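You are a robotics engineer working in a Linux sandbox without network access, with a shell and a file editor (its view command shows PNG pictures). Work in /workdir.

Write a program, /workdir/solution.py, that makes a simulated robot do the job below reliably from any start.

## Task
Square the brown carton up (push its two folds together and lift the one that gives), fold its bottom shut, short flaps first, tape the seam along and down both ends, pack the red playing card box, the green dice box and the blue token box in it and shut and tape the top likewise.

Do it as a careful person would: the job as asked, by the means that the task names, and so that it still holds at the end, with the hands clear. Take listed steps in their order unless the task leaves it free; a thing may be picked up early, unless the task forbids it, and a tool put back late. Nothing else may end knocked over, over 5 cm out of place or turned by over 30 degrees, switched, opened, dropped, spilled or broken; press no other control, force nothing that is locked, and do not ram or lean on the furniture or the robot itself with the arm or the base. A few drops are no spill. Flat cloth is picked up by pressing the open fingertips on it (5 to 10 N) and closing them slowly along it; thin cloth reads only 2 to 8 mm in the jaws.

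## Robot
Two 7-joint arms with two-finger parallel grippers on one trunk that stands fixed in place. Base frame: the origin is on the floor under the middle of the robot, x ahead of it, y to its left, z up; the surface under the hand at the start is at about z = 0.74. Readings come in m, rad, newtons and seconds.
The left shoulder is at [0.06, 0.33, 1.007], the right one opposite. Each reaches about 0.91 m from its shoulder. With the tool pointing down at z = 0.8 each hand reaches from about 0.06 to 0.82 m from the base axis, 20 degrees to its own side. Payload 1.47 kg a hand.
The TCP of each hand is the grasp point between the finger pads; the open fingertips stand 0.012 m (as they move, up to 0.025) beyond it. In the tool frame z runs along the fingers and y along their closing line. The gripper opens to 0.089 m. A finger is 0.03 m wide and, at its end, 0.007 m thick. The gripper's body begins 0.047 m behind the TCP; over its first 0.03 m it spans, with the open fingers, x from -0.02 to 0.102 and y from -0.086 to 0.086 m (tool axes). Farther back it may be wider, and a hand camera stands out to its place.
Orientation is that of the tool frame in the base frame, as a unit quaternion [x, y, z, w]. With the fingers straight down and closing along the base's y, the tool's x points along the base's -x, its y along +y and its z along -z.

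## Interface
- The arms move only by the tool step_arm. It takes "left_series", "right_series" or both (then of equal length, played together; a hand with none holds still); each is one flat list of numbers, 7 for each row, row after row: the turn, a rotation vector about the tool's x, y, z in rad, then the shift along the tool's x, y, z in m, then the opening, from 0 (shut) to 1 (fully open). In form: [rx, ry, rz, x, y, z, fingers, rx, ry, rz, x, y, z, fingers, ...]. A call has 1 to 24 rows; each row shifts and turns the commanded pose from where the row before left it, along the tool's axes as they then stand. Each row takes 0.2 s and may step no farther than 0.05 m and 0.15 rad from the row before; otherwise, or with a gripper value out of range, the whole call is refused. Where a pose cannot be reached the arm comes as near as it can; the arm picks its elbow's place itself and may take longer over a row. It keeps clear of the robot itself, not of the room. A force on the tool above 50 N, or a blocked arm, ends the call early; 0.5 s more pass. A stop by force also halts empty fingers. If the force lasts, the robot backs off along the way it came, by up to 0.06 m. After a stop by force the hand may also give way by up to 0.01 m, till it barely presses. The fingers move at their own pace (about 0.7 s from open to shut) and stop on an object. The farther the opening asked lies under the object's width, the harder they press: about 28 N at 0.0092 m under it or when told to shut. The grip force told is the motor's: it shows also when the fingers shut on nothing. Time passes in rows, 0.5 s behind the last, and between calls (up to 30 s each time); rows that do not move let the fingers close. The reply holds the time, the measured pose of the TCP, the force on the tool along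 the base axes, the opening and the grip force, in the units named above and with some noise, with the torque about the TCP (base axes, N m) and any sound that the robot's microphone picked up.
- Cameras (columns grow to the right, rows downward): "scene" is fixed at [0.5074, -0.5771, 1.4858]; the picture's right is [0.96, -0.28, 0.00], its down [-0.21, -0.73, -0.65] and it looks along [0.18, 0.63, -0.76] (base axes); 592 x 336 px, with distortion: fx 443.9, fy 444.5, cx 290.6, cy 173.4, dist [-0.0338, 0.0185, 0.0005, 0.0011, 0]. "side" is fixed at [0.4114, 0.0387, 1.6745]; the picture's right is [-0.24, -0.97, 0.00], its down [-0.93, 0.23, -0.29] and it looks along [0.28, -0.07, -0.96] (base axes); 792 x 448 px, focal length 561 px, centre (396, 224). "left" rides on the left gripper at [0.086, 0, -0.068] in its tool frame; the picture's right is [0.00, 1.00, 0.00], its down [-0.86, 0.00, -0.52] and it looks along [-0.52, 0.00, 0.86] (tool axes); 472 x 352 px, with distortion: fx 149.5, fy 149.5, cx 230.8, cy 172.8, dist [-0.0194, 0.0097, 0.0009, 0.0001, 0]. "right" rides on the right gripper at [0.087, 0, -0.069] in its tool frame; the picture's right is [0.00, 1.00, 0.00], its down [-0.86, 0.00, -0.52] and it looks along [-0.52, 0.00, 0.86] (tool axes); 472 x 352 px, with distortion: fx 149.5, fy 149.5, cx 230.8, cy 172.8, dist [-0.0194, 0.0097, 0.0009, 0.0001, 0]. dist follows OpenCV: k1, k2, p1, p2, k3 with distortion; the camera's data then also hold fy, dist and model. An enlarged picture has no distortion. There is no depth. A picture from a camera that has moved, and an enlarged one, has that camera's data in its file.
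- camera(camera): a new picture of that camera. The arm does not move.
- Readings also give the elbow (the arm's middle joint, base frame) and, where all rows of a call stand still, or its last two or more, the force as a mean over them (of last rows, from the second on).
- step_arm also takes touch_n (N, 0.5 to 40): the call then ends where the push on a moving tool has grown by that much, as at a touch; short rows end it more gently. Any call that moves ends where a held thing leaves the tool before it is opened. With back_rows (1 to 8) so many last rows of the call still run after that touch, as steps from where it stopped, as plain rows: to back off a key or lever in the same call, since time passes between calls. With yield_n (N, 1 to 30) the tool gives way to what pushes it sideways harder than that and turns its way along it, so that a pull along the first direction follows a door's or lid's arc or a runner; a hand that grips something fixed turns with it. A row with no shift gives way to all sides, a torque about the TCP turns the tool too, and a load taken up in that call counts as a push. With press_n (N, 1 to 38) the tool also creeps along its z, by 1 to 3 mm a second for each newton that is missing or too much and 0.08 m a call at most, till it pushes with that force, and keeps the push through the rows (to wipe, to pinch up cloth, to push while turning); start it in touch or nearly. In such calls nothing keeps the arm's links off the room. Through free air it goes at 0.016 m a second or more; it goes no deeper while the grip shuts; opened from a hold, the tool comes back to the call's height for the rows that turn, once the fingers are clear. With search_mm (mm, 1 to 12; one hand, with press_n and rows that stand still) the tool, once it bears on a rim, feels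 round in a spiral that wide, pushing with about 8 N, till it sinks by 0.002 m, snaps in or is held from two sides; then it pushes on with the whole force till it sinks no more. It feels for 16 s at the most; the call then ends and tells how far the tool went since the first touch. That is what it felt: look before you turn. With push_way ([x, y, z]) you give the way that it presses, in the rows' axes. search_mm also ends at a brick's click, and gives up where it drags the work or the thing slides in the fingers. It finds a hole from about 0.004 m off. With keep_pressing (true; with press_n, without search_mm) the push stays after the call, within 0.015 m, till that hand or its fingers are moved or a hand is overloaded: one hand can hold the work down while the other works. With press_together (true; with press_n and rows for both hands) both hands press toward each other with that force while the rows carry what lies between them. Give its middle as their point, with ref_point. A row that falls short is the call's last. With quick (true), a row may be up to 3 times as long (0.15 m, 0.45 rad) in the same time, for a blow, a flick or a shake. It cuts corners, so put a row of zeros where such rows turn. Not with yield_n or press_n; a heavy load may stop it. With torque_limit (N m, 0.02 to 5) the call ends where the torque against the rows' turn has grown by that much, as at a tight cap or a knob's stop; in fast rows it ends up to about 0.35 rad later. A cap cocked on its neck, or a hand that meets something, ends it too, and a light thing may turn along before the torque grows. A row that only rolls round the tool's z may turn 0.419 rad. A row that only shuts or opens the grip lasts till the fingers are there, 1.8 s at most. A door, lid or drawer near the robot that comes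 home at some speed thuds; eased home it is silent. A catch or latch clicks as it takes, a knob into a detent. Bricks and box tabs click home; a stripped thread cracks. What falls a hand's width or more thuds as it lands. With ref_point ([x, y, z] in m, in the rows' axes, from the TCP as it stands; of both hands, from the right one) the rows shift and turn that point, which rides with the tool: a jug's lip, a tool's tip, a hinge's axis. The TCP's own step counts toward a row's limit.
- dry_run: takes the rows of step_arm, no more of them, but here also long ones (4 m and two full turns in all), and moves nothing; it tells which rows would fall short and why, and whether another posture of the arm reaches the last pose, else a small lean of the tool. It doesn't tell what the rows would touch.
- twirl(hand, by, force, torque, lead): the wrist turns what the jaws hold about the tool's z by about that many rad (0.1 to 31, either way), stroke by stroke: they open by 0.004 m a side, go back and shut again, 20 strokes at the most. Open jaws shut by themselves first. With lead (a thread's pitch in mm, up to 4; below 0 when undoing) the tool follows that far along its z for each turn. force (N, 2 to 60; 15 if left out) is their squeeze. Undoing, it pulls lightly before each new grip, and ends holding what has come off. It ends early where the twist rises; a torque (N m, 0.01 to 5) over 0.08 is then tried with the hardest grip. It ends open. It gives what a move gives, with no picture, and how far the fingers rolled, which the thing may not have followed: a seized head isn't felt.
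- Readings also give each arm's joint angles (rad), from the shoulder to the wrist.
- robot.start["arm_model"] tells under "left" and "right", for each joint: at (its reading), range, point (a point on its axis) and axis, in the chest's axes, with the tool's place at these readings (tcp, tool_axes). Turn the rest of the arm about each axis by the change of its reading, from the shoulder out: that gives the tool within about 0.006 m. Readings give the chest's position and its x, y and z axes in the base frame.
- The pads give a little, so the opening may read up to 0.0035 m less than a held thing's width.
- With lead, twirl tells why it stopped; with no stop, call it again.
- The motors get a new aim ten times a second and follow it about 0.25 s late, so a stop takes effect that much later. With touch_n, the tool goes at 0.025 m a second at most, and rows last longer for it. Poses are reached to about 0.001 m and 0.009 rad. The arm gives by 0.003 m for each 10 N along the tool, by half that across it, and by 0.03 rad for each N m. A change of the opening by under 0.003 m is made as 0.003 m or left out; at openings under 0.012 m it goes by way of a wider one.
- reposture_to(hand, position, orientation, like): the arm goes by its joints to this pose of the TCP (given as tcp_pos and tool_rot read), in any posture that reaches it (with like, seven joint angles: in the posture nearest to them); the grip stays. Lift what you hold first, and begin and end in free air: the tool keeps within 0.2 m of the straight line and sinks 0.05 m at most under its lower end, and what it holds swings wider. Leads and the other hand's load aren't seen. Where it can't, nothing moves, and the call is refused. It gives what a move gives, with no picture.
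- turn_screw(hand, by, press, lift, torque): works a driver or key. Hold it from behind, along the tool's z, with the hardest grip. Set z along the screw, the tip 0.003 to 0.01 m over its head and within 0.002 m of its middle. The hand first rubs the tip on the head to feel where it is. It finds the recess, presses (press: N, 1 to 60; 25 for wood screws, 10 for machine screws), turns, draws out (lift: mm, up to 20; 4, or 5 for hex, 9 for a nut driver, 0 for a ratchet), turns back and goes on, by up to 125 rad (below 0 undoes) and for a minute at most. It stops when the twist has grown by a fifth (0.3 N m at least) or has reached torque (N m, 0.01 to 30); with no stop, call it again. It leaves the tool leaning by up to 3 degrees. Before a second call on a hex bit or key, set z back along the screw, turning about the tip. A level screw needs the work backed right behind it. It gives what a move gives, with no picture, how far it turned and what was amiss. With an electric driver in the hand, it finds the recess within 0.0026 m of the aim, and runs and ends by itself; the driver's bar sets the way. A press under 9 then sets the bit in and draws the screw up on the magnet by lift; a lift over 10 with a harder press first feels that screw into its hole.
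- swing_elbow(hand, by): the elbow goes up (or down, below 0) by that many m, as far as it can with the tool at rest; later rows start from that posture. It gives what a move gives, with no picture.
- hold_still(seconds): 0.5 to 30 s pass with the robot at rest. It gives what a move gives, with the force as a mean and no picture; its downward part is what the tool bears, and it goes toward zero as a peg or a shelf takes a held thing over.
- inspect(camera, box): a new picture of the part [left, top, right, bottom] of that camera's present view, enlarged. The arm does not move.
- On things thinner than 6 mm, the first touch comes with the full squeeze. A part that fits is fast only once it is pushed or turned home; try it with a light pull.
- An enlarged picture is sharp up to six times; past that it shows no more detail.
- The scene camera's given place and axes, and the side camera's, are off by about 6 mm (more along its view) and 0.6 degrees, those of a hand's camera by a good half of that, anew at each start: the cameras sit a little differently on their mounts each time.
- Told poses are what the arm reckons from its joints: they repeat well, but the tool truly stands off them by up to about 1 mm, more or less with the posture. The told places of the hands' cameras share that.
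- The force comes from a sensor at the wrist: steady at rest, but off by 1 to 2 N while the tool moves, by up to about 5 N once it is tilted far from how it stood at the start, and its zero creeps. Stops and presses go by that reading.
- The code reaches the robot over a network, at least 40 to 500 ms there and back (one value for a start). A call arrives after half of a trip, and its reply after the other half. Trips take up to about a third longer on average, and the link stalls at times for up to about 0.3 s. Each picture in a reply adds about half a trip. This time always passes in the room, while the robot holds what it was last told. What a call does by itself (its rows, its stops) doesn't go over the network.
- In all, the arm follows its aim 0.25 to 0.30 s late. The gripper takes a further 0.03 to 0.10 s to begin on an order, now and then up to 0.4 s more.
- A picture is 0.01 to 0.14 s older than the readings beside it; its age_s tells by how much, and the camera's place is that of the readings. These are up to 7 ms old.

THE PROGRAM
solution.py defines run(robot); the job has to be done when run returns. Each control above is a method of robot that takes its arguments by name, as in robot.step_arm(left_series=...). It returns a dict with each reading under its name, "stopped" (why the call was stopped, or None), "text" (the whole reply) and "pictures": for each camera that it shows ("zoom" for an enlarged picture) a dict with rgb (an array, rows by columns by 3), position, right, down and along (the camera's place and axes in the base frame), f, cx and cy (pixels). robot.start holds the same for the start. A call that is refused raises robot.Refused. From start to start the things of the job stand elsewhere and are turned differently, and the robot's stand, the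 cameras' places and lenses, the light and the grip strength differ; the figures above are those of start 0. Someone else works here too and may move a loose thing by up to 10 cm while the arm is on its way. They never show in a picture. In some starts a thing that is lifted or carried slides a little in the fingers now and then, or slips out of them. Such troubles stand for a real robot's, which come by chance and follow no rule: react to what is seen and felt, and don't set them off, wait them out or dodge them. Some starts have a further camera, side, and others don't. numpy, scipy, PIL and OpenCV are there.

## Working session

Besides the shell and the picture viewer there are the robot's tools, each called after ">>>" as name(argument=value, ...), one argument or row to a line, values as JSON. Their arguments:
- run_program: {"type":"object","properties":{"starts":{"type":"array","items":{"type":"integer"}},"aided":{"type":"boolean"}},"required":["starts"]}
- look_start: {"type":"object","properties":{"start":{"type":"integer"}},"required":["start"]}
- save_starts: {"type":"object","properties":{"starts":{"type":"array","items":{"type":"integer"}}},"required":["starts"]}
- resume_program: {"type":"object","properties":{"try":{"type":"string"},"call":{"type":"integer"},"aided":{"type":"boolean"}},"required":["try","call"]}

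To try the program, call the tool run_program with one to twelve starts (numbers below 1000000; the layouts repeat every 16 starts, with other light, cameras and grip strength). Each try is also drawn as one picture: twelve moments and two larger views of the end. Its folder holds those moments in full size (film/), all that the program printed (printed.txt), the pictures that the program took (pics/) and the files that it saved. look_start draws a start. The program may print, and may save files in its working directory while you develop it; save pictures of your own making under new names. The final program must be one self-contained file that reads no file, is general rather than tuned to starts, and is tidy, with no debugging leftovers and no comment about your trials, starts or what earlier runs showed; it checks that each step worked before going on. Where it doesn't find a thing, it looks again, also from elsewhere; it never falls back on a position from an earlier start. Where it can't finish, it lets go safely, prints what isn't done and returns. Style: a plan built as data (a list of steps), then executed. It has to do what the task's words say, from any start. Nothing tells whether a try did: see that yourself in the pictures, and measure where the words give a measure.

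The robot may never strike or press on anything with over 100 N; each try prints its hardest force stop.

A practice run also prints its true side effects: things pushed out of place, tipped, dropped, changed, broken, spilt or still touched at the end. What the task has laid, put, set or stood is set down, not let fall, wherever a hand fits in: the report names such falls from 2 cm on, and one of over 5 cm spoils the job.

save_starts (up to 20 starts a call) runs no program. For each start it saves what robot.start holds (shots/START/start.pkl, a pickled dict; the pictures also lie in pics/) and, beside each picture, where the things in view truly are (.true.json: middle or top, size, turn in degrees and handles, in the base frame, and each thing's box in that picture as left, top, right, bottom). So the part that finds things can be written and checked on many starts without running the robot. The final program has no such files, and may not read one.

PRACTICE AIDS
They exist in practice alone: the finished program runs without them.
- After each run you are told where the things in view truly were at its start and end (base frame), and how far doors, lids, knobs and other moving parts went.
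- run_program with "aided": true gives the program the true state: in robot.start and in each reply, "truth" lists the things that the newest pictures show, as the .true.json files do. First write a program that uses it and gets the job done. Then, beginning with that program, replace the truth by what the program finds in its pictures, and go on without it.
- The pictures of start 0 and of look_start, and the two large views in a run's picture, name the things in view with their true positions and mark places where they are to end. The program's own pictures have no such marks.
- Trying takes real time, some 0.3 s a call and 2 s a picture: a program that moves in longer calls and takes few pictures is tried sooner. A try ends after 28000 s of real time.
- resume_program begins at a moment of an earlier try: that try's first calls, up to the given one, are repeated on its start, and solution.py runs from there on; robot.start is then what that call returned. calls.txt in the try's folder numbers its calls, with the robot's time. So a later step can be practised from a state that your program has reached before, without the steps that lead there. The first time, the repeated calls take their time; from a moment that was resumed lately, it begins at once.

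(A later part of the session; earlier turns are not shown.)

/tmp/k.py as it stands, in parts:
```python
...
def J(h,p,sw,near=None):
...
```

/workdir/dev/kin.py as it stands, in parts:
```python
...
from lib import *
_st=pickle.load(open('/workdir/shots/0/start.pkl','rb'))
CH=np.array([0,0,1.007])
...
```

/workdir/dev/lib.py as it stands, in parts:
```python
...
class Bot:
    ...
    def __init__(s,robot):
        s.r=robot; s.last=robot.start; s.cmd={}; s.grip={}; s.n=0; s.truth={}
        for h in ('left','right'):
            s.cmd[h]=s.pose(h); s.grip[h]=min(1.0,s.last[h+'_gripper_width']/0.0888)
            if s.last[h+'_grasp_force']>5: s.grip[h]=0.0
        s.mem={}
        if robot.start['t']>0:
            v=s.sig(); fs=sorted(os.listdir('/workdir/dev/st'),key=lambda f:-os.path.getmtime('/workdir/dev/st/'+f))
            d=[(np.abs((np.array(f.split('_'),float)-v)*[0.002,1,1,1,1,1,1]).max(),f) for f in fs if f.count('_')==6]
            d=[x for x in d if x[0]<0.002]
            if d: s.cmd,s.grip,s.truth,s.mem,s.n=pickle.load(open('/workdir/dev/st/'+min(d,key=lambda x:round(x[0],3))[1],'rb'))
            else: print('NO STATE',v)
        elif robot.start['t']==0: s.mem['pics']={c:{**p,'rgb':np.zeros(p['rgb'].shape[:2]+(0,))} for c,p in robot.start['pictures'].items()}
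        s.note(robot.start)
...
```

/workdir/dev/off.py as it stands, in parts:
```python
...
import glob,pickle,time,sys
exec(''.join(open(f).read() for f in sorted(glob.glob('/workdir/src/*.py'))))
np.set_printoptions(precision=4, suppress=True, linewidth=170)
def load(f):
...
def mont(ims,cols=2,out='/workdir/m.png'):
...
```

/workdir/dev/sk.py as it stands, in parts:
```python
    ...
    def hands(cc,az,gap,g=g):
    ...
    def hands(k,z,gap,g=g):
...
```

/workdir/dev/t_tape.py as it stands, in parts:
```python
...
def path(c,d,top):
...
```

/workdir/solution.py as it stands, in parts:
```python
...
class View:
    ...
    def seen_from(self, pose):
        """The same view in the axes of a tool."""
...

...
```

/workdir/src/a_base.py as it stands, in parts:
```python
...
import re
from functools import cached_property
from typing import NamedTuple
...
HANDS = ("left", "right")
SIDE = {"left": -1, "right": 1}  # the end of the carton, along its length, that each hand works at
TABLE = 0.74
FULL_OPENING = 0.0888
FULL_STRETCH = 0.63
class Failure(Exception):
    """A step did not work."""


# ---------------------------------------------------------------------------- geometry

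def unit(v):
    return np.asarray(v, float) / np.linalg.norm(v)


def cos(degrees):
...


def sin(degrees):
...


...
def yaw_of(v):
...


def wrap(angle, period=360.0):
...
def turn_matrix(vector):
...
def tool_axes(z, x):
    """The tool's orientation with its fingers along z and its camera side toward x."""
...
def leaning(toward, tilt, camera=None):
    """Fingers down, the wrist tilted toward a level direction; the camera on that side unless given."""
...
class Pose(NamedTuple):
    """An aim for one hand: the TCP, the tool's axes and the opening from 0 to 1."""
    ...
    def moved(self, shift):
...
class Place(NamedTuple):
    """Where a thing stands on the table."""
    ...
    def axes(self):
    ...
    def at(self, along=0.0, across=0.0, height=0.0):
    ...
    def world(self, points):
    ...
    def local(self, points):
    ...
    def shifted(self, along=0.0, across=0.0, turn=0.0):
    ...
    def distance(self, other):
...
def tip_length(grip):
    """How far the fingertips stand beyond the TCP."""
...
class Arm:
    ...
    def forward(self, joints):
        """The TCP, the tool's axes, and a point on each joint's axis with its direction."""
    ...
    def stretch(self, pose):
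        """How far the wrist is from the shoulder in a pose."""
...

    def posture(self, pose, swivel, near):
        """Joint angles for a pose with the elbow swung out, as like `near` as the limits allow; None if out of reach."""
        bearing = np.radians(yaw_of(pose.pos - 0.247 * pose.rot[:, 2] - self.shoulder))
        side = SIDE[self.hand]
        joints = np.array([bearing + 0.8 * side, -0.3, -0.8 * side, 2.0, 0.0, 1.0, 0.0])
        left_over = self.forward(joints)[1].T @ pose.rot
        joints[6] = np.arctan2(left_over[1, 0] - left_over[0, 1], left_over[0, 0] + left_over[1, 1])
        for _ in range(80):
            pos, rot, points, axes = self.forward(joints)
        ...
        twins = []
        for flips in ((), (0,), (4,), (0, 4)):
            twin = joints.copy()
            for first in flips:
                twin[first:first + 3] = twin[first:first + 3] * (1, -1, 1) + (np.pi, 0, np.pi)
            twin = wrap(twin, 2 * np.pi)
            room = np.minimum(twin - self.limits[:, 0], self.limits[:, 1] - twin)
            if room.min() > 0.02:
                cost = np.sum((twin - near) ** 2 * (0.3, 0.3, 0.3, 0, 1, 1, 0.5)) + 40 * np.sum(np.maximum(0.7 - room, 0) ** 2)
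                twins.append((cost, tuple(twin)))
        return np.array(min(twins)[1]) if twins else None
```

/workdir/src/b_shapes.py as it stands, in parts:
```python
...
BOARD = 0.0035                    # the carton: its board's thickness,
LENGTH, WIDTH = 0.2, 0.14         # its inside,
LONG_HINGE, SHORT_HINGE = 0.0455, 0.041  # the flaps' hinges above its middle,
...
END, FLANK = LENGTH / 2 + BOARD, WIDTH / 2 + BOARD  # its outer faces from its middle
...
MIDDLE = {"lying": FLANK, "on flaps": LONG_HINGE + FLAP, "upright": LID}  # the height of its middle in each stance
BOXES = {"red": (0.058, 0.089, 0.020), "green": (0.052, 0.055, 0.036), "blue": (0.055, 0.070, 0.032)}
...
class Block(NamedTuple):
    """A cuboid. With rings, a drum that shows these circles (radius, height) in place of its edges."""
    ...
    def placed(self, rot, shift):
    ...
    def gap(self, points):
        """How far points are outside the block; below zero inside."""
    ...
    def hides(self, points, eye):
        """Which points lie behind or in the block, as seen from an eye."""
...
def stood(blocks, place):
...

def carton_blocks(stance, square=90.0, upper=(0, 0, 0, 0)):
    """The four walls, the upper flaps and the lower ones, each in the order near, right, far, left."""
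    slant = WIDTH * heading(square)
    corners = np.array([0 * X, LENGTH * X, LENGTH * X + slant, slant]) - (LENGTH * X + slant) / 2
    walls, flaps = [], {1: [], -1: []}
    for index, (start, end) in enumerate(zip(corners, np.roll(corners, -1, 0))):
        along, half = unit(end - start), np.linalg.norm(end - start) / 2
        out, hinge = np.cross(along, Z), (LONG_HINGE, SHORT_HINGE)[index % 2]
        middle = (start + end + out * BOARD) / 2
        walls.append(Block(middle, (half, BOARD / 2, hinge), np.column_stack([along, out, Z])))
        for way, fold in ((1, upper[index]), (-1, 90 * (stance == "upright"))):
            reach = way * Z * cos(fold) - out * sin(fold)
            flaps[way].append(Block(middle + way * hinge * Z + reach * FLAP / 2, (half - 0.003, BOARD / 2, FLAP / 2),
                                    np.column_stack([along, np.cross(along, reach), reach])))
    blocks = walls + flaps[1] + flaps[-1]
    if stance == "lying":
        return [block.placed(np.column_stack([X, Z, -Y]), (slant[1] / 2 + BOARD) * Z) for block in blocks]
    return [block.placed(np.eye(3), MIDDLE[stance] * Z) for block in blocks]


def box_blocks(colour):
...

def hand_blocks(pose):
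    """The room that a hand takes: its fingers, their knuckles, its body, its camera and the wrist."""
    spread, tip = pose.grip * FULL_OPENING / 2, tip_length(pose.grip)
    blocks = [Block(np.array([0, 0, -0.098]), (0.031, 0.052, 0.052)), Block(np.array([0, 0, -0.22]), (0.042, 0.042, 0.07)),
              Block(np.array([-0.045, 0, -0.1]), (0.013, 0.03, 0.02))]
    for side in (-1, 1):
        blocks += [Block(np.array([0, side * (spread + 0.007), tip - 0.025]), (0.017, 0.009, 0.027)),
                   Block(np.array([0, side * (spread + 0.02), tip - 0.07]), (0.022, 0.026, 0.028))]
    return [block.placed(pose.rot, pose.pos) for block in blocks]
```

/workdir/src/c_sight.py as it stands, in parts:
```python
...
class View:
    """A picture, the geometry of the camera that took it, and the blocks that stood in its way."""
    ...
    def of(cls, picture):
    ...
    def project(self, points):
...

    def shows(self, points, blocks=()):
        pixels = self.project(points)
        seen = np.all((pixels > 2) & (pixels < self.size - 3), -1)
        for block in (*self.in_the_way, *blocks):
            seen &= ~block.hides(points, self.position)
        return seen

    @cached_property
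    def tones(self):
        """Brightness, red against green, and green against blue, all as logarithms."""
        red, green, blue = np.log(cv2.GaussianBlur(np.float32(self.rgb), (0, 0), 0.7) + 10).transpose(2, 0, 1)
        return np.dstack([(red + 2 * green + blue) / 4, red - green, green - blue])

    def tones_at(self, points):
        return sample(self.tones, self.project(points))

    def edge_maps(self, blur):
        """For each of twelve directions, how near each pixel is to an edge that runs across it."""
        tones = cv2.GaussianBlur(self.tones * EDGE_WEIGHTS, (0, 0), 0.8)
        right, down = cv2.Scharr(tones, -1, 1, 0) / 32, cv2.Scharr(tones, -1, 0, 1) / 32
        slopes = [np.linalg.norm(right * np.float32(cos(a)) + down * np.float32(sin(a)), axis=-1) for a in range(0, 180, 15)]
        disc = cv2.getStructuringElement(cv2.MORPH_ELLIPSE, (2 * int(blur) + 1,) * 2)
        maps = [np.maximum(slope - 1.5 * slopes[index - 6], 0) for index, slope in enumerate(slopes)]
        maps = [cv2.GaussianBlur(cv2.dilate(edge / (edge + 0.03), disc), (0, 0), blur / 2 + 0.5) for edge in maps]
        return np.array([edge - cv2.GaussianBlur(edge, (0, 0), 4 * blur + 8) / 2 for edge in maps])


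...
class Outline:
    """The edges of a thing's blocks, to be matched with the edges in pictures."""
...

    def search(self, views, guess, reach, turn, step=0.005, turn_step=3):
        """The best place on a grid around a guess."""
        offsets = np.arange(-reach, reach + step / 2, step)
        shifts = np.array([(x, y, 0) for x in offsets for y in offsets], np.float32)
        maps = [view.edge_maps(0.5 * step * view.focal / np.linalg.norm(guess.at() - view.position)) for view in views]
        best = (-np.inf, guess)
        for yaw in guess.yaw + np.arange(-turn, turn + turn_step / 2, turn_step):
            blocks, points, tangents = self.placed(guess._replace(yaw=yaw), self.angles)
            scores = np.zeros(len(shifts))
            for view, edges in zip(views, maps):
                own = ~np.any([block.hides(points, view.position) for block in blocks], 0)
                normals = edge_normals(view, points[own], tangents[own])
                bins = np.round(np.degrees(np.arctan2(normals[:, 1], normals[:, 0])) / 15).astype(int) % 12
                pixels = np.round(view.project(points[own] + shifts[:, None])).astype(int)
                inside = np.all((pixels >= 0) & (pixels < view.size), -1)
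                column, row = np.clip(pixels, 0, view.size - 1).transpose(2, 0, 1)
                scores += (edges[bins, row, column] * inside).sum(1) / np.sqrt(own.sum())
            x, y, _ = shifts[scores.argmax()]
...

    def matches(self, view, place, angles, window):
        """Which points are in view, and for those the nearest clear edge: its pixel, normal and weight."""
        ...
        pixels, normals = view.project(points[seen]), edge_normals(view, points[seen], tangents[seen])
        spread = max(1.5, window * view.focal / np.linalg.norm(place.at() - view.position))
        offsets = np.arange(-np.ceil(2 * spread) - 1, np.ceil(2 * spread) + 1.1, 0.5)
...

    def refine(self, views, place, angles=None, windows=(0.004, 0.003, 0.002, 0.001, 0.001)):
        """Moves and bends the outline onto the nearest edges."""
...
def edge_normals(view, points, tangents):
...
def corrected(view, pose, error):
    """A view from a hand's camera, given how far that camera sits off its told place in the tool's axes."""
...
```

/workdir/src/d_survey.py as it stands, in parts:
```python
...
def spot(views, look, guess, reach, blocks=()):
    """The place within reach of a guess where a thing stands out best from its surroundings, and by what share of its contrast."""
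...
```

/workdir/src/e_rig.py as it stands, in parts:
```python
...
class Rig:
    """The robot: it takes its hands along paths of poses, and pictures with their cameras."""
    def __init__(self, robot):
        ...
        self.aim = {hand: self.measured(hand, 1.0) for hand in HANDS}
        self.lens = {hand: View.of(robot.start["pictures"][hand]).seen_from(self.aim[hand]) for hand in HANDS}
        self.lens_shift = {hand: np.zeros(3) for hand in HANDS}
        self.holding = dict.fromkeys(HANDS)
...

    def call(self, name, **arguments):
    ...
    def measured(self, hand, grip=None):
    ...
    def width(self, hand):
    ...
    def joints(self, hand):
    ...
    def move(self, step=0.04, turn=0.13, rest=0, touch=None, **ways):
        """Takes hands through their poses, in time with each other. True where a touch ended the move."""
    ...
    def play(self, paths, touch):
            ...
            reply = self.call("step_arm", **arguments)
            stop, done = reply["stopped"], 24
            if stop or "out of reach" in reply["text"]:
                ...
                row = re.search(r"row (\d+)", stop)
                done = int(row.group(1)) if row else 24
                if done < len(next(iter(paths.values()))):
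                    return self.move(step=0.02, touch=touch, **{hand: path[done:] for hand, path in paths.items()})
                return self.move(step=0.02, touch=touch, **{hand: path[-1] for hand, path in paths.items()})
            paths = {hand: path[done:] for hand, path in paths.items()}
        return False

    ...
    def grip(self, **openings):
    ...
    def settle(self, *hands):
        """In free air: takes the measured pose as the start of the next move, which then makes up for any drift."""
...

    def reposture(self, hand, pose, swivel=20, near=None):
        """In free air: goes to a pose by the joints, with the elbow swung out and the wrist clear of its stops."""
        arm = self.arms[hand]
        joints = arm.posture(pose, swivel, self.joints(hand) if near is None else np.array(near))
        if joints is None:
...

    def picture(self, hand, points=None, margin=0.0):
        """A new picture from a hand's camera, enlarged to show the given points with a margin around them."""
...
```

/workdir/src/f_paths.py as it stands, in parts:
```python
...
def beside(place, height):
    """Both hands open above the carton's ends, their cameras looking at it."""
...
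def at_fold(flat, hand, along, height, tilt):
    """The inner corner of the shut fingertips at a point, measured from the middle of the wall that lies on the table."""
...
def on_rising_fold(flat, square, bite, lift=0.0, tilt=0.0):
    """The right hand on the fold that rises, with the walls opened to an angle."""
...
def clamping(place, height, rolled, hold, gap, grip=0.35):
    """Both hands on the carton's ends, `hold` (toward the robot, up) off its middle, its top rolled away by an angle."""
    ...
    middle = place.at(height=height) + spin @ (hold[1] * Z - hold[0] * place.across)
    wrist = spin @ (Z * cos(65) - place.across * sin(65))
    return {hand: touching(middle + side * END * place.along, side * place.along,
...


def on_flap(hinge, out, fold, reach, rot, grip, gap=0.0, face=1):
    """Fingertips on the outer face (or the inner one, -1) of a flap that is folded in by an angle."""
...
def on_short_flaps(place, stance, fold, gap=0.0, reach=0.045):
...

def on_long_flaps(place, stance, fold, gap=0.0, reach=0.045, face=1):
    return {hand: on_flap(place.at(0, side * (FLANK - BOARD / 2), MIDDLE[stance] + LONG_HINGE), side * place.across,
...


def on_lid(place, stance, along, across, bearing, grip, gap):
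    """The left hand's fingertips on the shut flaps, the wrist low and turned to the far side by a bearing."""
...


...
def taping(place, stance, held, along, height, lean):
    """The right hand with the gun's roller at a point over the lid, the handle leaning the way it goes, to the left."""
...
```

```bash
cd /workdir; cat > /tmp/k2.py <<'E'
exec(open('/tmp/k.py').read().split("if __name__")[0])
for c in (Place(.48,-.34,-95),Place(.48,-.22,-85),Place(.55,-.1,-76)):
    print(c)
    for s in('on flaps','upright'):
      for a in((.115,-.055,5),(.115,0.01,5),(0,.012,10),(-.115,0,47),(-.115,-.055,47)):
        p=taping(c,s,HELD,*a); o='  %.2f '%A['right'].stretch(p)
        for sw in (10,45,75):
            q=J('right',p,sw)
            if q is not None and q[5]<0: q[4:]=wrap(q[4:]*(1,-1,1)+(np.pi,0,np.pi),2*np.pi)
            o+=' none' if q is None else ' '+' '.join('%4.1f'%x for x in q)+' e%5.2f |'%A['right'].forward(q)[2][3][0]
        print(o)
E
python /tmp/k2.py
```

```text
Place(x=0.48, y=-0.34, yaw=-95)
  0.27  -0.1 -0.6 -0.2  2.7 -0.0  0.4  2.9 e-0.08 |  0.5 -0.9 -0.8  2.6 -1.0  0.6 -2.8 e-0.10 |  0.9 -1.3 -0.9  2.6 -1.3  1.1 -2.6 e-0.08 |
  0.32  -0.2 -0.7 -0.2  2.5 -0.0  0.6  2.9 e-0.09 |  0.5 -0.9 -0.7  2.5 -0.8  0.8 -2.9 e-0.10 |  0.9 -1.2 -0.8  2.4 -1.2  1.1 -2.6 e-0.07 |
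  0.32   0.3 -0.7 -0.2  2.5 -0.6  0.7 -2.7 e-0.09 |  1.0 -0.9 -0.6  2.4 -1.1  1.1 -2.3 e-0.03 |  1.4 -1.2 -0.7  2.4 -1.4  1.5 -2.2 e 0.05 |
  0.43  -0.4  0.2  1.4  2.0 -1.1  1.6 -2.1 e 0.13 | -0.4  0.7  1.7  2.0 -1.5  2.0 -2.0 e 0.24 | -0.3  1.1  1.9  2.0 -1.8  2.4 -2.0 e 0.32 |
  0.42  -0.1  0.2  1.1  2.1 -1.2  1.5 -2.0 e 0.14 | -0.4  0.7  1.6  2.0 -1.5  2.0 -1.9 e 0.26 | -0.3  1.2  1.8  2.0 -1.8  2.4 -1.9 e 0.33 |
  0.24  -0.1 -0.5 -0.3  2.8 -0.1  0.1  2.9 e-0.05 |  0.6 -0.8 -1.0  2.7 -1.3  0.5 -2.6 e-0.09 |  0.9 -1.3 -1.1  2.7 -1.5  1.0 -2.5 e-0.09 |
  0.27  -0.1 -0.6 -0.2  2.7 -0.0  0.4  2.9 e-0.07 |  0.5 -0.9 -0.8  2.6 -1.0  0.6 -2.8 e-0.10 |  0.9 -1.3 -0.9  2.6 -1.3  1.0 -2.6 e-0.08 |
  0.27   0.3 -0.7 -0.2  2.7 -0.7  0.5 -2.6 e-0.08 |  1.0 -0.9 -0.7  2.6 -1.2  1.0 -2.2 e-0.03 |  1.4 -1.3 -0.8  2.6 -1.5  1.4 -2.1 e 0.05 |
  0.41  -0.1  0.2  1.0  2.1 -1.2  1.5 -1.9 e 0.15 | -0.4  0.7  1.6  2.1 -1.5  2.0 -1.9 e 0.26 | -0.3  1.2  1.8  2.1 -1.9  2.4 -1.9 e 0.33 |
  0.40   0.2  0.3  0.7  2.1 -1.2  1.4 -1.8 e 0.16 | -0.3  0.8  1.5  2.1 -1.6  1.9 -1.8 e 0.27 | -0.3  1.2  1.7  2.1 -1.9  2.3 -1.8 e 0.34 |
Place(x=0.48, y=-0.22, yaw=-85)
  0.27   0.2 -0.6 -0.2  2.7 -0.2  0.4 -3.1 e-0.07 |  0.8 -0.9 -0.8  2.6 -1.1  0.7 -2.6 e-0.05 |  1.2 -1.3 -0.9  2.6 -1.4  1.1 -2.4 e 0.00 |
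  0.32   0.1 -0.7 -0.2  2.5 -0.2  0.6  3.1 e-0.08 |  0.8 -0.9 -0.7  2.5 -0.9  0.8 -2.7 e-0.06 |  1.2 -1.2 -0.8  2.4 -1.2  1.2 -2.5 e 0.01 |
  0.33   0.6 -0.6 -0.2  2.4 -0.7  0.8 -2.5 e-0.04 |  1.4 -0.9 -0.6  2.4 -1.2  1.2 -2.2 e 0.05 |  1.8 -1.2 -0.7  2.4 -1.4  1.6 -2.1 e 0.16 |
  0.48   0.4  0.2  0.8  1.8 -1.1  1.6 -2.1 e 0.14 | -0.0  0.7  1.5  1.8 -1.5  2.0 -2.0 e 0.25 |  0.0  1.1  1.8  1.8 -1.9  2.4 -2.1 e 0.31 |
  0.46   0.5  0.3  0.6  1.9 -1.2  1.5 -2.0 e 0.15 |  0.0  0.7  1.5  1.9 -1.5  2.0 -1.9 e 0.26 |  0.0  1.2  1.7  1.9 -1.9  2.4 -2.0 e 0.32 |
  0.23   0.2 -0.5 -0.3  2.8 -0.4  0.1 -3.0 e-0.04 |  0.9 -0.9 -1.0  2.7 -1.4  0.6 -2.4 e-0.04 |  1.2 -1.3 -1.1  2.7 -1.6  1.1 -2.3 e-0.00 |
  0.27   0.2 -0.6 -0.2  2.7 -0.3  0.4 -3.1 e-0.07 |  0.8 -0.9 -0.8  2.6 -1.1  0.7 -2.6 e-0.05 |  1.2 -1.3 -0.9  2.6 -1.4  1.1 -2.4 e 0.00 |
  0.28   0.6 -0.6 -0.2  2.6 -0.8  0.6 -2.3 e-0.03 |  1.4 -0.9 -0.8  2.5 -1.3  1.1 -2.1 e 0.06 |  1.8 -1.3 -0.9  2.5 -1.5  1.6 -2.0 e 0.15 |
  0.46   0.6  0.3  0.6  1.9 -1.2  1.5 -2.0 e 0.15 |  0.0  0.7  1.4  1.9 -1.5  2.0 -1.9 e 0.26 |  0.0  1.2  1.7  1.9 -1.9  2.4 -1.9 e 0.33 |
  0.45   0.7  0.4  0.5  1.9 -1.2  1.4 -1.9 e 0.16 |  0.1  0.8  1.3  1.9 -1.6  1.9 -1.8 e 0.27 |  0.0  1.2  1.6  1.9 -1.9  2.3 -1.9 e 0.33 |
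Place(x=0.55, y=-0.1, yaw=-76)
  0.35   0.7 -0.3 -0.6  2.4 -0.5  0.3 -2.8 e 0.05 |  1.5 -0.7 -1.1  2.3 -1.3  0.7 -2.4 e 0.10 |  1.8 -1.2 -1.1  2.3 -1.6  1.2 -2.3 e 0.16 |
  0.39   0.7 -0.3 -0.4  2.2 -0.4  0.5 -2.9 e 0.03 |  1.5 -0.7 -1.0  2.2 -1.1  0.9 -2.5 e 0.09 |  1.8 -1.1 -1.0  2.1 -1.4  1.3 -2.4 e 0.16 |
  0.41   1.1 -0.3 -0.5  2.1 -0.8  0.7 -2.4 e 0.07 |  2.0 -0.7 -1.1  2.1 -1.3  1.1 -2.2 e 0.16 |  2.3 -1.1 -1.0  2.1 -1.6  1.6 -2.1 e 0.25 |
  0.55   0.9  0.5  0.4  1.4 -1.2  1.5 -2.3 e 0.16 |  0.4  0.8  1.2  1.4 -1.7  1.9 -2.2 e 0.24 |  0.3  1.1  1.6  1.4 -2.1  2.2 -2.3 e 0.29 |
  0.54   0.9  0.5  0.3  1.5 -1.2  1.5 -2.2 e 0.17 |  0.4  0.8  1.2  1.5 -1.7  1.9 -2.1 e 0.25 |  0.3  1.2  1.6  1.5 -2.1  2.2 -2.2 e 0.30 |
  0.33   1.1 -0.2 -0.9  2.4 -0.9  0.1 -2.5 e 0.08 |  1.6 -0.7 -1.3  2.4 -1.5  0.7 -2.2 e 0.12 |  1.8 -1.2 -1.3  2.4 -1.7  1.1 -2.2 e 0.17 |
  0.35   0.8 -0.3 -0.6  2.4 -0.5  0.3 -2.8 e 0.05 |  1.5 -0.7 -1.2  2.3 -1.3  0.7 -2.4 e 0.10 |  1.8 -1.2 -1.1  2.3 -1.6  1.2 -2.3 e 0.16 |
  0.37   1.2 -0.2 -0.7  2.3 -0.9  0.6 -2.3 e 0.08 |  2.0 -0.7 -1.2  2.2 -1.4  1.1 -2.1 e 0.17 |  2.2 -1.2 -1.1  2.2 -1.7  1.5 -2.0 e 0.26 |
  0.54   0.9  0.5  0.3  1.5 -1.2  1.5 -2.1 e 0.17 |  0.4  0.8  1.2  1.5 -1.7  1.9 -2.1 e 0.26 |  0.3  1.2  1.6  1.5 -2.1  2.2 -2.2 e 0.30 |
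  0.53   0.9  0.6  0.3  1.6 -1.2  1.4 -2.0 e 0.18 |  0.4  0.9  1.1  1.6 -1.7  1.8 -2.0 e 0.26 |  0.3  1.3  1.5  1.6 -2.1  2.2 -2.1 e 0.31 |
```

```bash
cd /workdir
python - <<'E'
def sub(f,a,b):
    s=open('/workdir/src/'+f).read(); assert a in s,(f,a); open('/workdir/src/'+f,'w').write(s.replace(a,b))
def cut(f,a,z,b):
    s=open('/workdir/src/'+f).read(); i=s.index(a); j=s.index(z,i) if z else len(s); open('/workdir/src/'+f,'w').write(s[:i]+b+s[j:])
import inspect
open('/workdir/dev/ed.py','w').write('''def sub(f,a,b):
    s=open('/workdir/src/'+f).read(); assert a in s,(f,a); open('/workdir/src/'+f,'w').write(s.replace(a,b))
def cut(f,a,z,b):
    s=open('/workdir/src/'+f).read(); i=s.index(a); j=s.index(z,i) if z else len(s); open('/workdir/src/'+f,'w').write(s[:i]+b+s[j:])
''')
sub('a_base.py','''    def posture(self''','''    def within_reach(self, pose):
        """The pose, drawn level toward the shoulder as far as need be."""
        for _ in range(40):
            if self.stretch(pose) < FULL_STRETCH - 0.015:
                break
            pose = pose.moved(0.01 * unit((self.shoulder - pose.pos) * (1, 1, 0)))
        return pose

    def posture(self''')
sub('a_base.py','''    """A step did not work."""
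''','''    """A step did not work."""


class Moved(Failure):
    """A thing is no longer where the hands were going."""
''')
sub('b_shapes.py','upper=(0, 0, 0, 0)):','upper=(0, 0, 0, 0), lower=0):')
sub('b_shapes.py','(-1, 90 * (stance == "upright"))','(-1, lower)')
cut('b_shapes.py','def hand_blocks(',None,'''def leaflet_blocks():
    """The leaning leaflet behind the work, from the middle of its foot."""
    return [Block(np.array([0.065, 0, 0.13]), (0.01, 0.215, 0.145), turn_matrix(np.radians(23) * Y)),
            Block(np.array([0.14, 0, 0.1]), (0.06, 0.215, 0.1))]


def hand_blocks(pose):
    """The room that a hand takes: its camera, its body, the wrist, and the fingers with their knuckles."""
    spread, tip = pose.grip * FULL_OPENING / 2, tip_length(pose.grip)
    parts = [((0.089, 0, -0.085), (0.014, 0.013, 0.017)), ((0, 0, -0.098), (0.031, 0.05, 0.052)),
             ((-0.045, 0, -0.102), (0.012, 0.03, 0.019)), ((0, 0, -0.22), (0.038, 0.038, 0.07))]
    for side in (-1, 1):
        parts += [((0, side * (spread + 0.0063), tip - 0.025), (0.0158, 0.007, 0.026)),
                  ((0, side * (spread + 0.014), tip - 0.053), (0.018, 0.016, 0.009)),
                  ((0, side * (spread + 0.019), tip - 0.078), (0.02, 0.025, 0.018))]
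    return [Block(np.array(centre), half).placed(pose.rot, pose.pos) for centre, half in parts]


def edge_points(blocks, spacing=0.005):
    return np.concatenate([block.centre + block.outline(spacing)[0] @ block.axes.T for block in blocks])


@lru_cache
def hand_points(grip):
    return edge_points(hand_blocks(Pose(np.zeros(3), np.eye(3), grip)))


def clearance(points, blocks):
    return min(block.gap(points).min() for block in blocks)
''')
sub('a_base.py','import cached_property','import cached_property, lru_cache')
cut('c_sight.py','    def search(self','    def matches(','''    def scores(self, views, maps, place, angles, shifts):
        """How well the outline lies on edges, for each of some shifts."""
        blocks, points, tangents = self.placed(place, angles)
        scores = np.zeros(len(shifts))
        for view, edges in zip(views, maps):
            own = ~np.any([block.hides(points, view.position) for block in blocks], 0)
            normals = edge_normals(view, points[own], tangents[own])
            bins = np.round(np.degrees(np.arctan2(normals[:, 1], normals[:, 0])) / 15).astype(int) % 12
            pixels = np.round(view.project(points[own] + shifts[:, None])).astype(int)
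            inside = np.all((pixels >= 0) & (pixels < view.size), -1)
            column, row = np.clip(pixels, 0, view.size - 1).transpose(2, 0, 1)
            scores += (edges[bins, row, column] * inside).sum(1)
        return scores

    def search(self, views, guess, reach, turn, step=0.004, turn_step=3):
        """The best place on a grid around a guess."""
        offsets = np.arange(-reach, reach + step / 2, step)
        shifts = np.array([(x, y, 0) for x in offsets for y in offsets])
        maps = [view.edge_maps(step / 2 * view.scale(guess.at())) for view in views]
        best = (-np.inf, guess)
        for yaw in guess.yaw + np.arange(-turn, turn + turn_step / 2, turn_step):
            scores = self.scores(views, maps, guess._replace(yaw=yaw), self.angles, shifts)
            x, y, _ = shifts[scores.argmax()]
            best = max(best, (scores.max(), Place(guess.x + x, guess.y + y, yaw)))
        return best[1]

    def bend(self, views, place, choices):
        """The best angles, tried one at a time from the choices for each."""
        maps = [view.edge_maps(0.002 * view.scale(place.at())) for view in views]
        angles = list(self.angles)
        for index, values in choices.items():
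            angles[index] = max(values, key=lambda value: self.scores(
                views, maps, place, angles[:index] + [value] + angles[index + 1:], np.zeros((1, 3)))[0])
        return angles

''')
sub('c_sight.py','window * view.focal / np.linalg.norm(place.at() - view.position)','window * view.scale(place.at())')
sub('c_sight.py','''    def shows(self''','''    def scale(self, point):
        return self.focal / np.linalg.norm(point - self.position)

    def shows(self''')
sub('c_sight.py','''        return np.array([edge - cv2.GaussianBlur(edge, (0, 0), 4 * blur + 8) / 2 for edge in maps])''','''        return np.array([edge - cv2.GaussianBlur(edge, (0, 0), 4 * blur + 8) / 2 - 0.08 for edge in maps]) * self.unhidden''')
sub('c_sight.py','''    def tones_at(self''','''    @cached_property
    def unhidden(self):
        """One for the pixels that show none of the blocks in the way, zero for the others."""
        pixels = np.stack(np.meshgrid(*(np.arange(1, side, 4) for side in self.size)), -1)
        rays = np.dstack([(pixels - self.centre) / self.focal, np.ones(pixels.shape[:2])]) @ self.axes
        free = np.ones(pixels.shape[:2], np.float32)
        for block in self.in_the_way:
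            free[block.hides(self.position + rays, self.position)] = 0
        return cv2.resize(cv2.erode(free, None), self.rgb.shape[1::-1])

    def tones_at(self''')
sub('e_rig.py','''View.of(robot.start["pictures"][hand]).seen_from(self.aim[hand]) for hand in HANDS}
        self.lens_shift = {hand: np.zeros(3) for hand in HANDS}''','''View.of(robot.start["pictures"][hand]).placed(pose.rot.T, -pose.pos @ pose.rot)
                     for hand, pose in self.aim.items()}
        self.mount_error = {hand: np.zeros(6) for hand in HANDS}''')
cut('e_rig.py','    def picture(',None,'''    def rise(self, height, hands=HANDS):
        """Takes hands straight up to a height over the table, if they are lower."""
        low = {hand: self.arms[hand].within_reach(self.aim[hand].moved((TABLE + height - self.aim[hand].pos[2]) * Z))
               for hand in hands if self.aim[hand].pos[2] < TABLE + height - 0.01}
        if low:
            self.move(**low)

    def picture(self, hand, points=None, margin=0.0):
        """A new picture from a hand's camera, enlarged to show the given points with a margin around them."""
        poses = {each: self.measured(each, self.width(each) / FULL_OPENING) for each in HANDS}
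        lens = self.lens[hand].placed(poses[hand].rot, poses[hand].pos)
        low, high = np.zeros(2), lens.size
        if points is not None:
            pixels = lens.project(np.concatenate([points + margin * way for way in (X, Y, -X, -Y)]))
            low = np.clip(pixels.min(0) - 4, 0, lens.size - 60)
            high = np.clip(pixels.max(0) + 4, low + 60, lens.size)
        view = View.of(self.call("inspect", camera=hand, box=[int(edge) for edge in (*low, *high)])["pictures"]["zoom"])
        view.in_the_way = [block for pose in poses.values() for block in hand_blocks(pose)[1:]]
        return corrected(view, poses[hand], self.mount_error[hand])
''')
sub('e_rig.py','''def reposture(self, hand, pose, swivel=20, near=None):''','''def reposture(self, hand, pose, swivel=15):''')
sub('e_rig.py','''self.joints(hand) if near is None else np.array(near))''','''self.joints(hand) * (1, 1, 1, 1, 0, 0, 0) + (0, 0, 0, 0, 0, 1.5, 0))''')
sub('e_rig.py','''                done = int(row.group(1)) if row else 24
                if done < len(next(iter(paths.values()))):
                    return self.move(step=0.02, touch=touch, **{hand: path[done:] for hand, path in paths.items()})
                return self.move(step=0.02, touch=touch, **{hand: path[-1] for hand, path in paths.items()})
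            paths = {hand: path[done:] for hand, path in paths.items()}''','''                done = int(row.group(1)) if row else 24
                return self.move(step=0.02, touch=touch, **{hand: path[done:] or path[-1:] for hand, path in paths.items()})
            paths = {hand: path[24:] for hand, path in paths.items()}''')
sub('e_rig.py','stop, done = reply["stopped"], 24','stop = reply["stopped"]')
sub('a_base.py','(0.3, 0.3, 0.3, 0, 1, 1, 0.5)) + 40 * np.sum(np.maximum(0.7 - room, 0) ** 2)','(0.3, 0.3, 0.3, 0, 1, 2, 0)) + 10 * np.sum(np.maximum(1.2 - room[:3], 0) ** 2)')
sub('f_paths.py','(Z * cos(65) - place.across * sin(65))','(Z * cos(58) - place.across * sin(58))')
cut('f_paths.py','def on_long_flaps','def on_lid','''def on_long_flaps(place, stance, folds, gap=0.0, reach=0.045, face=1, tilt=32):
    """The left hand on the near flap and the right hand on the far one."""
    return {hand: on_flap(place.at(0, side * (FLANK - BOARD / 2), MIDDLE[stance] + LONG_HINGE), side * place.across,
                          fold, reach, leaning(side * place.along, tilt), 0.0, gap, face)
            for (hand, side), fold in zip(SIDE.items(), np.broadcast_to(folds, 2))}


''')
E
cat > src/g_bench.py <<'E'


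# ---------------------------------------------------------------------------- what is known of the table

NEAR, RIGHT, FAR, LEFT = 1, 2, 3, 4  # the upper flaps among the carton's angles, which begin with that of its walls


class Bench:
    """Where the things are and what state the carton is in, kept up to date by looking."""

    def __init__(self, rig):
        self.rig = rig
        self.places = {}
        self.front = None        # the table's front edge, heading into the table
        self.leftmost = None     # how far to the left along that edge the table is known to go
        self.stance = "lying"
        self.angles = np.array([2.0, 0, 0, 0, 0])
        self.lower = 0           # the fold of the lower flaps
        self.packed = []

    @property
    def carton(self):
        return self.places["carton"]

    @property
    def top(self):
        """The height of the carton's highest point."""
        return edge_points(self.blocks("carton"), 0.03)[:, 2].max() - TABLE

    def shape(self, name):
        if name == "carton":
            return carton_blocks(self.stance, self.angles[0], self.angles[1:], self.lower)
        return {"gun": gun_blocks, "leaflet": leaflet_blocks}.get(name, lambda: box_blocks(name))()

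    def blocks(self, *names):
        return [block for name in names if name in self.places for block in stood(self.shape(name), self.places[name])]

    def others(self, *names):
        return self.blocks(*(name for name in self.places if name not in names and name not in self.packed))

    def overviews(self):
        """Pictures of the whole table from high up, each time with two more from elsewhere."""
        views = []
        self.rig.rise(0.35)
        for x, left, right in ((0.47, 0.04, -0.55), (0.56, 0.14, -0.38), (0.40, -0.06, -0.66)):
            for hand, y in (("right", right), ("left", left)):
                if not self.rig.holding[hand]:
                    self.rig.reposture(hand, Pose(np.array([x, y, TABLE + 0.37]), tool_axes(-Z, -SIDE[hand] * Y), 1.0))
                    self.rig.grip(**{hand: 1.0})
            views += [self.rig.picture(hand) for hand in HANDS if not self.rig.holding[hand]]
            yield views

    def sight(self, name, hand, reaches=(0.025, 0.15)):
        """Looks for the gun or a box near its known place, from where the hand is. True if it is there."""
        look, outline = LOOKS[name], Outline(lambda: self.shape(name), spacing=0.005)
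        for reach in reaches:
            views = [self.rig.picture(hand, edge_points(self.blocks(name), 0.02), reach + 0.02)]
            place, contrast = spot(views, look, self.places[name], reach, self.blocks(*{"gun", "red"} - {name}))
            fit = outline.refine(views, outline.search(views, place, 0.012, 12 if name == "gun" else 90, 0.003, 4))
            if contrast > 0.17 and fit.support > 0.5:
                self.places[name] = fit.place
                return True
        return False

    def seek(self, names):
        """Looks all over the table for the gun or for boxes."""
        missing = list(names)
        for views in self.overviews():
            for name in list(missing):
                self.places[name] = spot(views, LOOKS[name], Place(0.55, -0.25, 0), 0.65, self.blocks(*{"gun"} - {name}))[0]
                free = [hand for hand in HANDS if not self.rig.holding[hand]]
                if self.sight(name, min(free, key=lambda hand: abs(self.rig.aim[hand].pos[1] - self.places[name].y)), (0.025,)):
                    missing.remove(name)
            if not missing:
                return views
        raise Failure("not found: " + ", ".join(missing))

    def fit_carton(self, views, reach, turn, choices):
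        """Matches the carton with pictures. The angles that have choices are measured, the others kept."""
        def build(*free):
            angles = self.angles.copy()
            angles[list(choices)] = free
            return carton_blocks(self.stance, angles[0], angles[1:], self.lower)

        coarse, fine = (Outline(build, self.angles[list(choices)], spacing) for spacing in (0.014, 0.008))
        place = self.carton if reach < 0.03 else coarse.search(views, self.carton, reach, turn, 0.008, 5)
        place = coarse.search(views, place, 0.02, 12)
        if choices:
            coarse.angles = coarse.bend(views, place, dict(enumerate(choices.values())))
            place = coarse.search(views, place, 0.008, 3, 0.002, 1.5)
            coarse.angles = coarse.bend(views, place, dict(enumerate(choices.values())))
        return fine.refine(views, place, coarse.angles)

    def sight_carton(self, hands=HANDS, choices=None):
        """Looks for the carton near its known place, from where the hands are. True if it is there."""
        choices = choices or {}
        for reach, turn in ((0.02, 12), (0.13, 40)):
            views = [self.rig.picture(hand, edge_points(self.blocks("carton"), 0.03), reach) for hand in hands]
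            fit = self.fit_carton(views, reach, turn, choices)
            if fit.support > 0.45:
                self.places["carton"] = fit.place
                self.angles[list(choices)] = fit.angles
                return True
        return False

    def stand_by(self, hands=HANDS, rise=0.0):
        """Takes hands to their places above the carton's ends."""
        height = max(self.top, 0.12) + 0.08 + rise
        poses = beside(self.carton._replace(yaw=np.clip(self.carton.yaw, -115, -70)), height)
        self.rig.rise(height - 0.03, hands)
        self.rig.move(**{hand: self.rig.arms[hand].within_reach(poses[hand]) for hand in hands})
        self.rig.settle(*hands)

    def view_carton(self, hands=HANDS, choices=None):
        """Measures the carton from above its ends, if need be from higher up."""
        for rise in (0.0, 0.1):
            self.stand_by(hands, rise)
            if self.sight_carton(hands, choices):
                return self.carton
        raise Failure("the carton is not to be seen as it should stand")

    def confirm(self, name, hands=HANDS):
        """A last look before touching a thing."""
        before = self.places[name]
        seen = self.sight_carton(hands) if name == "carton" else self.sight(name, hands[0])
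        after = self.places[name]
        if not seen or before.distance(after) > 0.008 or abs(wrap(after.yaw - before.yaw, 90)) > 6:
            raise Moved(f"the {name} is not where it was")
        self.places[name] = before
E
cat > src/h_room.py <<'E'


# ---------------------------------------------------------------------------- choosing where to work

def lacking(value, needed, unit_of_cost):
    return np.sum((np.maximum(needed - np.asarray(value), 0) / unit_of_cost) ** 2)


def cheapest(cost, start, reach, turn):
    """The place of least cost around a start, on ever finer grids."""
    for share in (1, 0.3, 0.1):
        steps = np.linspace(-share, share, 7)
        start = min((Place(start.x + x * reach, start.y + y * reach, start.yaw + yaw * turn)
                     for x in steps for y in steps for yaw in (steps[::2] if turn else [0])), key=cost)
    return start


def strain(rig, pairs):
    """The cost of poses that stretch the arms."""
    return lacking([FULL_STRETCH - rig.arms[hand].stretch(pose) for pair in pairs for hand, pose in pair.items()], 0.03, 0.012)


def crowding(bench, footprint, wanted):
    """The cost, as a function of its place, of bringing a footprint of blocks near the things on the table."""
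    things = [(edge_points(bench.blocks(name), 0.012), 0.01 if name in BOXES else 0.005)
              for name in bench.places if name != "carton" and name not in bench.packed]
    return lambda place: sum(lacking(clearance(place.local(points), footprint), wanted, weight) for points, weight in things)


def overhang(bench, points, wanted):
    """The cost of points that are not well on the table."""
    depth, left, _ = bench.front.local(points).T
    return lacking(depth, wanted, 0.008) + lacking(bench.leftmost - left, 0.0, 0.01)


def handy_yaw(rig, place):
    """The carton's heading that suits the right arm's wrist when it tapes."""
    return 0.8 * yaw_of(place.at() - rig.arms["right"].shoulder) - 97


def squaring_cost(bench):
    """The cost, as a function of the flat carton's place, of squaring it there."""
    room = crowding(bench, [Block(np.array([-0.017, 0, 0]), (0.187, 0.116, 0.06)), Block(0.005 * X, (0.21, 0.02, 0.06))], 0.02)

    def cost(flat):
        pairs = [{"left": at_fold(flat, "left", -0.08, 0, 5), "right": on_rising_fold(flat, 135, 0)},
                 {"right": on_rising_fold(flat, 0, 0)}, clamping(flat.shifted(-WIDTH / 2), FLANK, 0, (0.02, 0.04), 0)]
        return (room(flat) + strain(bench.rig, pairs) + ((flat.yaw + 90) / 15) ** 2 + ((flat.x - 0.5) / 0.08) ** 2
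                + overhang(bench, flat.world([(-0.17, -0.05, 0), (0.17, -0.05, 0)]), 0.04))
    return cost


def work_place(bench):
    """Where the standing carton is best folded, taped and packed."""
    room = crowding(bench, [Block(np.zeros(3), (END + 0.02, 0.125, 0.06)), Block(np.array([0, 0, 0.2]), (0.3, 0.16, 0.1))], 0.03)

    def cost(place):
        pairs = [{"left": on_lid(place, "on flaps", *SIDE_HOLD, 0, 0.02)}, clamping(place, 0.14, 90, (0.02, 0.04), 0.02),
                 on_long_flaps(place, "on flaps", 0, 0.02, 0.1), on_short_flaps(place, "on flaps", 150)]
        return (room(place) + strain(bench.rig, pairs) + ((place.yaw - handy_yaw(bench.rig, place)) / 5) ** 2
                + ((place.x - 0.5) / 0.06) ** 2 + ((place.y + 0.17) / 0.15) ** 2
                + overhang(bench, place.world([(-END, -FLANK, 0), (END, -FLANK, 0)]), 0.04))
    return cheapest(cost, Place(0.5, -0.2, -85), 0.18, 18)
E
cat >> src/f_paths.py <<'E'


SEAM_HOLD = (-0.06, 0.0, 0)      # along, across and bearing of the left hand: on both flaps,
SIDE_HOLD = (-0.075, 0.061, 25)  # and out of the gun's way
E
cat > /tmp/t.py <<'E'
import sys; sys.path.insert(0,'/workdir/dev')
from off import *
from types import SimpleNamespace as NS
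st=pickle.load(open('/workdir/shots/0/start.pkl','rb')); L=pickle.load(open('/workdir/dev/layouts.pkl','rb'))
ims=[]
for n in range(16):
    b=Bench(Rig(NS(start=st))); b.places={k:Place(*v) for k,v in L[n].items() if k!='front'}; b.front=Place(*L[n]['front']); b.leftmost=max(b.front.local(b.places[k].at())[1] for k in BOXES)
    t0=time.time(); c=squaring_cost(b); f=cheapest(c,Place(.5,-.25,-90),.18,24); w=work_place(b)
    print(n,'now %.0f'%c(b.carton),np.round(f,2),'%.1f'%c(f),'work',np.round(w,2),'handy %.0f'%handy_yaw(b.rig,w),'hold %.3f'%b.rig.arms['left'].stretch(on_lid(w,"on flaps",*SIDE_HOLD,0,0.02)),'%.1fs'%(time.time()-t0))
    im=np.full((260,380,3),255,np.uint8); px=lambda P:np.int32(np.c_[(0.3-P[:,1])/.003,(0.98-P[:,0])/.003])
    def dots(P,col):
        for p in px(P): cv2.circle(im,tuple(int(x) for x in p),0,col)
    dots(edge_points(b.others('carton')),(0,0,0)); dots(edge_points(b.blocks('carton')),(200,200,200)); dots(edge_points(stood(b.shape('carton'),f),.003),(255,0,0)); dots(edge_points(stood(carton_blocks('upright'),w),.003),(0,0,255)); dots(np.array([b.front.at(0,y) for y in np.arange(-.6,.6,.003)]),(0,128,0)); cv2.putText(im,str(n),(5,20),0,.6,(0,0,0)); ims.append(im)
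mont(ims,4)
E
python /tmp/t.py
```

```text
0 now 51 [  0.52  -0.19 -88.4 ] 0.1 work [  0.53  -0.19 -83.8 ] handy -84 hold 0.570 1.0s
1 now 10 [  0.5   -0.23 -90.  ] 0.0 work [  0.5   -0.18 -81.4 ] handy -82 hold 0.526 1.0s
2 now 3 [  0.51  -0.12 -88.4 ] 0.0 work [  0.51  -0.15 -79.  ] handy -79 hold 0.514 1.0s
3 now 1 [  0.5   -0.37 -90.  ] 0.0 work [  0.48  -0.28 -91.  ] handy -91 hold 0.600 1.0s
4 now 14 [  0.48  -0.17 -90.  ] 0.2 work [  0.5   -0.18 -81.4 ] handy -82 hold 0.526 1.0s
5 now 180 [  0.45  -0.39 -93.2 ] 0.6 work [  0.46  -0.32 -91.  ] handy -96 hold 0.613 1.0s
6 now 10 [  0.49  -0.35 -90.  ] 0.0 work [  0.49  -0.27 -89.8 ] handy -90 hold 0.598 1.0s
7 now 72 [  0.53  -0.39 -91.6 ] 19.1 work [  0.36  -0.4  -95.8 ] handy -108 hold 0.616 1.0s
8 now 3 [  0.5   -0.37 -90.  ] 0.0 work [  0.52  -0.22 -86.2 ] handy -86 hold 0.583 1.0s
9 now 14 [  0.5   -0.24 -90.  ] 0.0 work [  0.51  -0.17 -81.4 ] handy -81 hold 0.534 1.0s
10 now 30 [  0.49  -0.34 -90.  ] 0.0 work [  0.48  -0.24 -87.4 ] handy -87 hold 0.566 1.0s
11 now 38 [  0.55  -0.28 -98.  ] 0.8 work [  0.5   -0.24 -87.4 ] handy -88 hold 0.584 1.0s
12 now 38 [  0.5   -0.18 -90.  ] 0.0 work [  0.5   -0.18 -81.4 ] handy -82 hold 0.526 1.0s
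13 now 299 [   0.38   -0.33 -109.2 ] 3.9 work [  0.5   -0.24 -87.4 ] handy -88 hold 0.584 1.0s
14 now 7 [  0.5   -0.27 -90.  ] 0.0 work [  0.5   -0.18 -81.4 ] handy -82 hold 0.526 1.0s
15 now 36 [   0.62   -0.18 -101.2 ] 2.9 work [  0.53  -0.19 -83.8 ] handy -84 hold 0.570 1.0s
```

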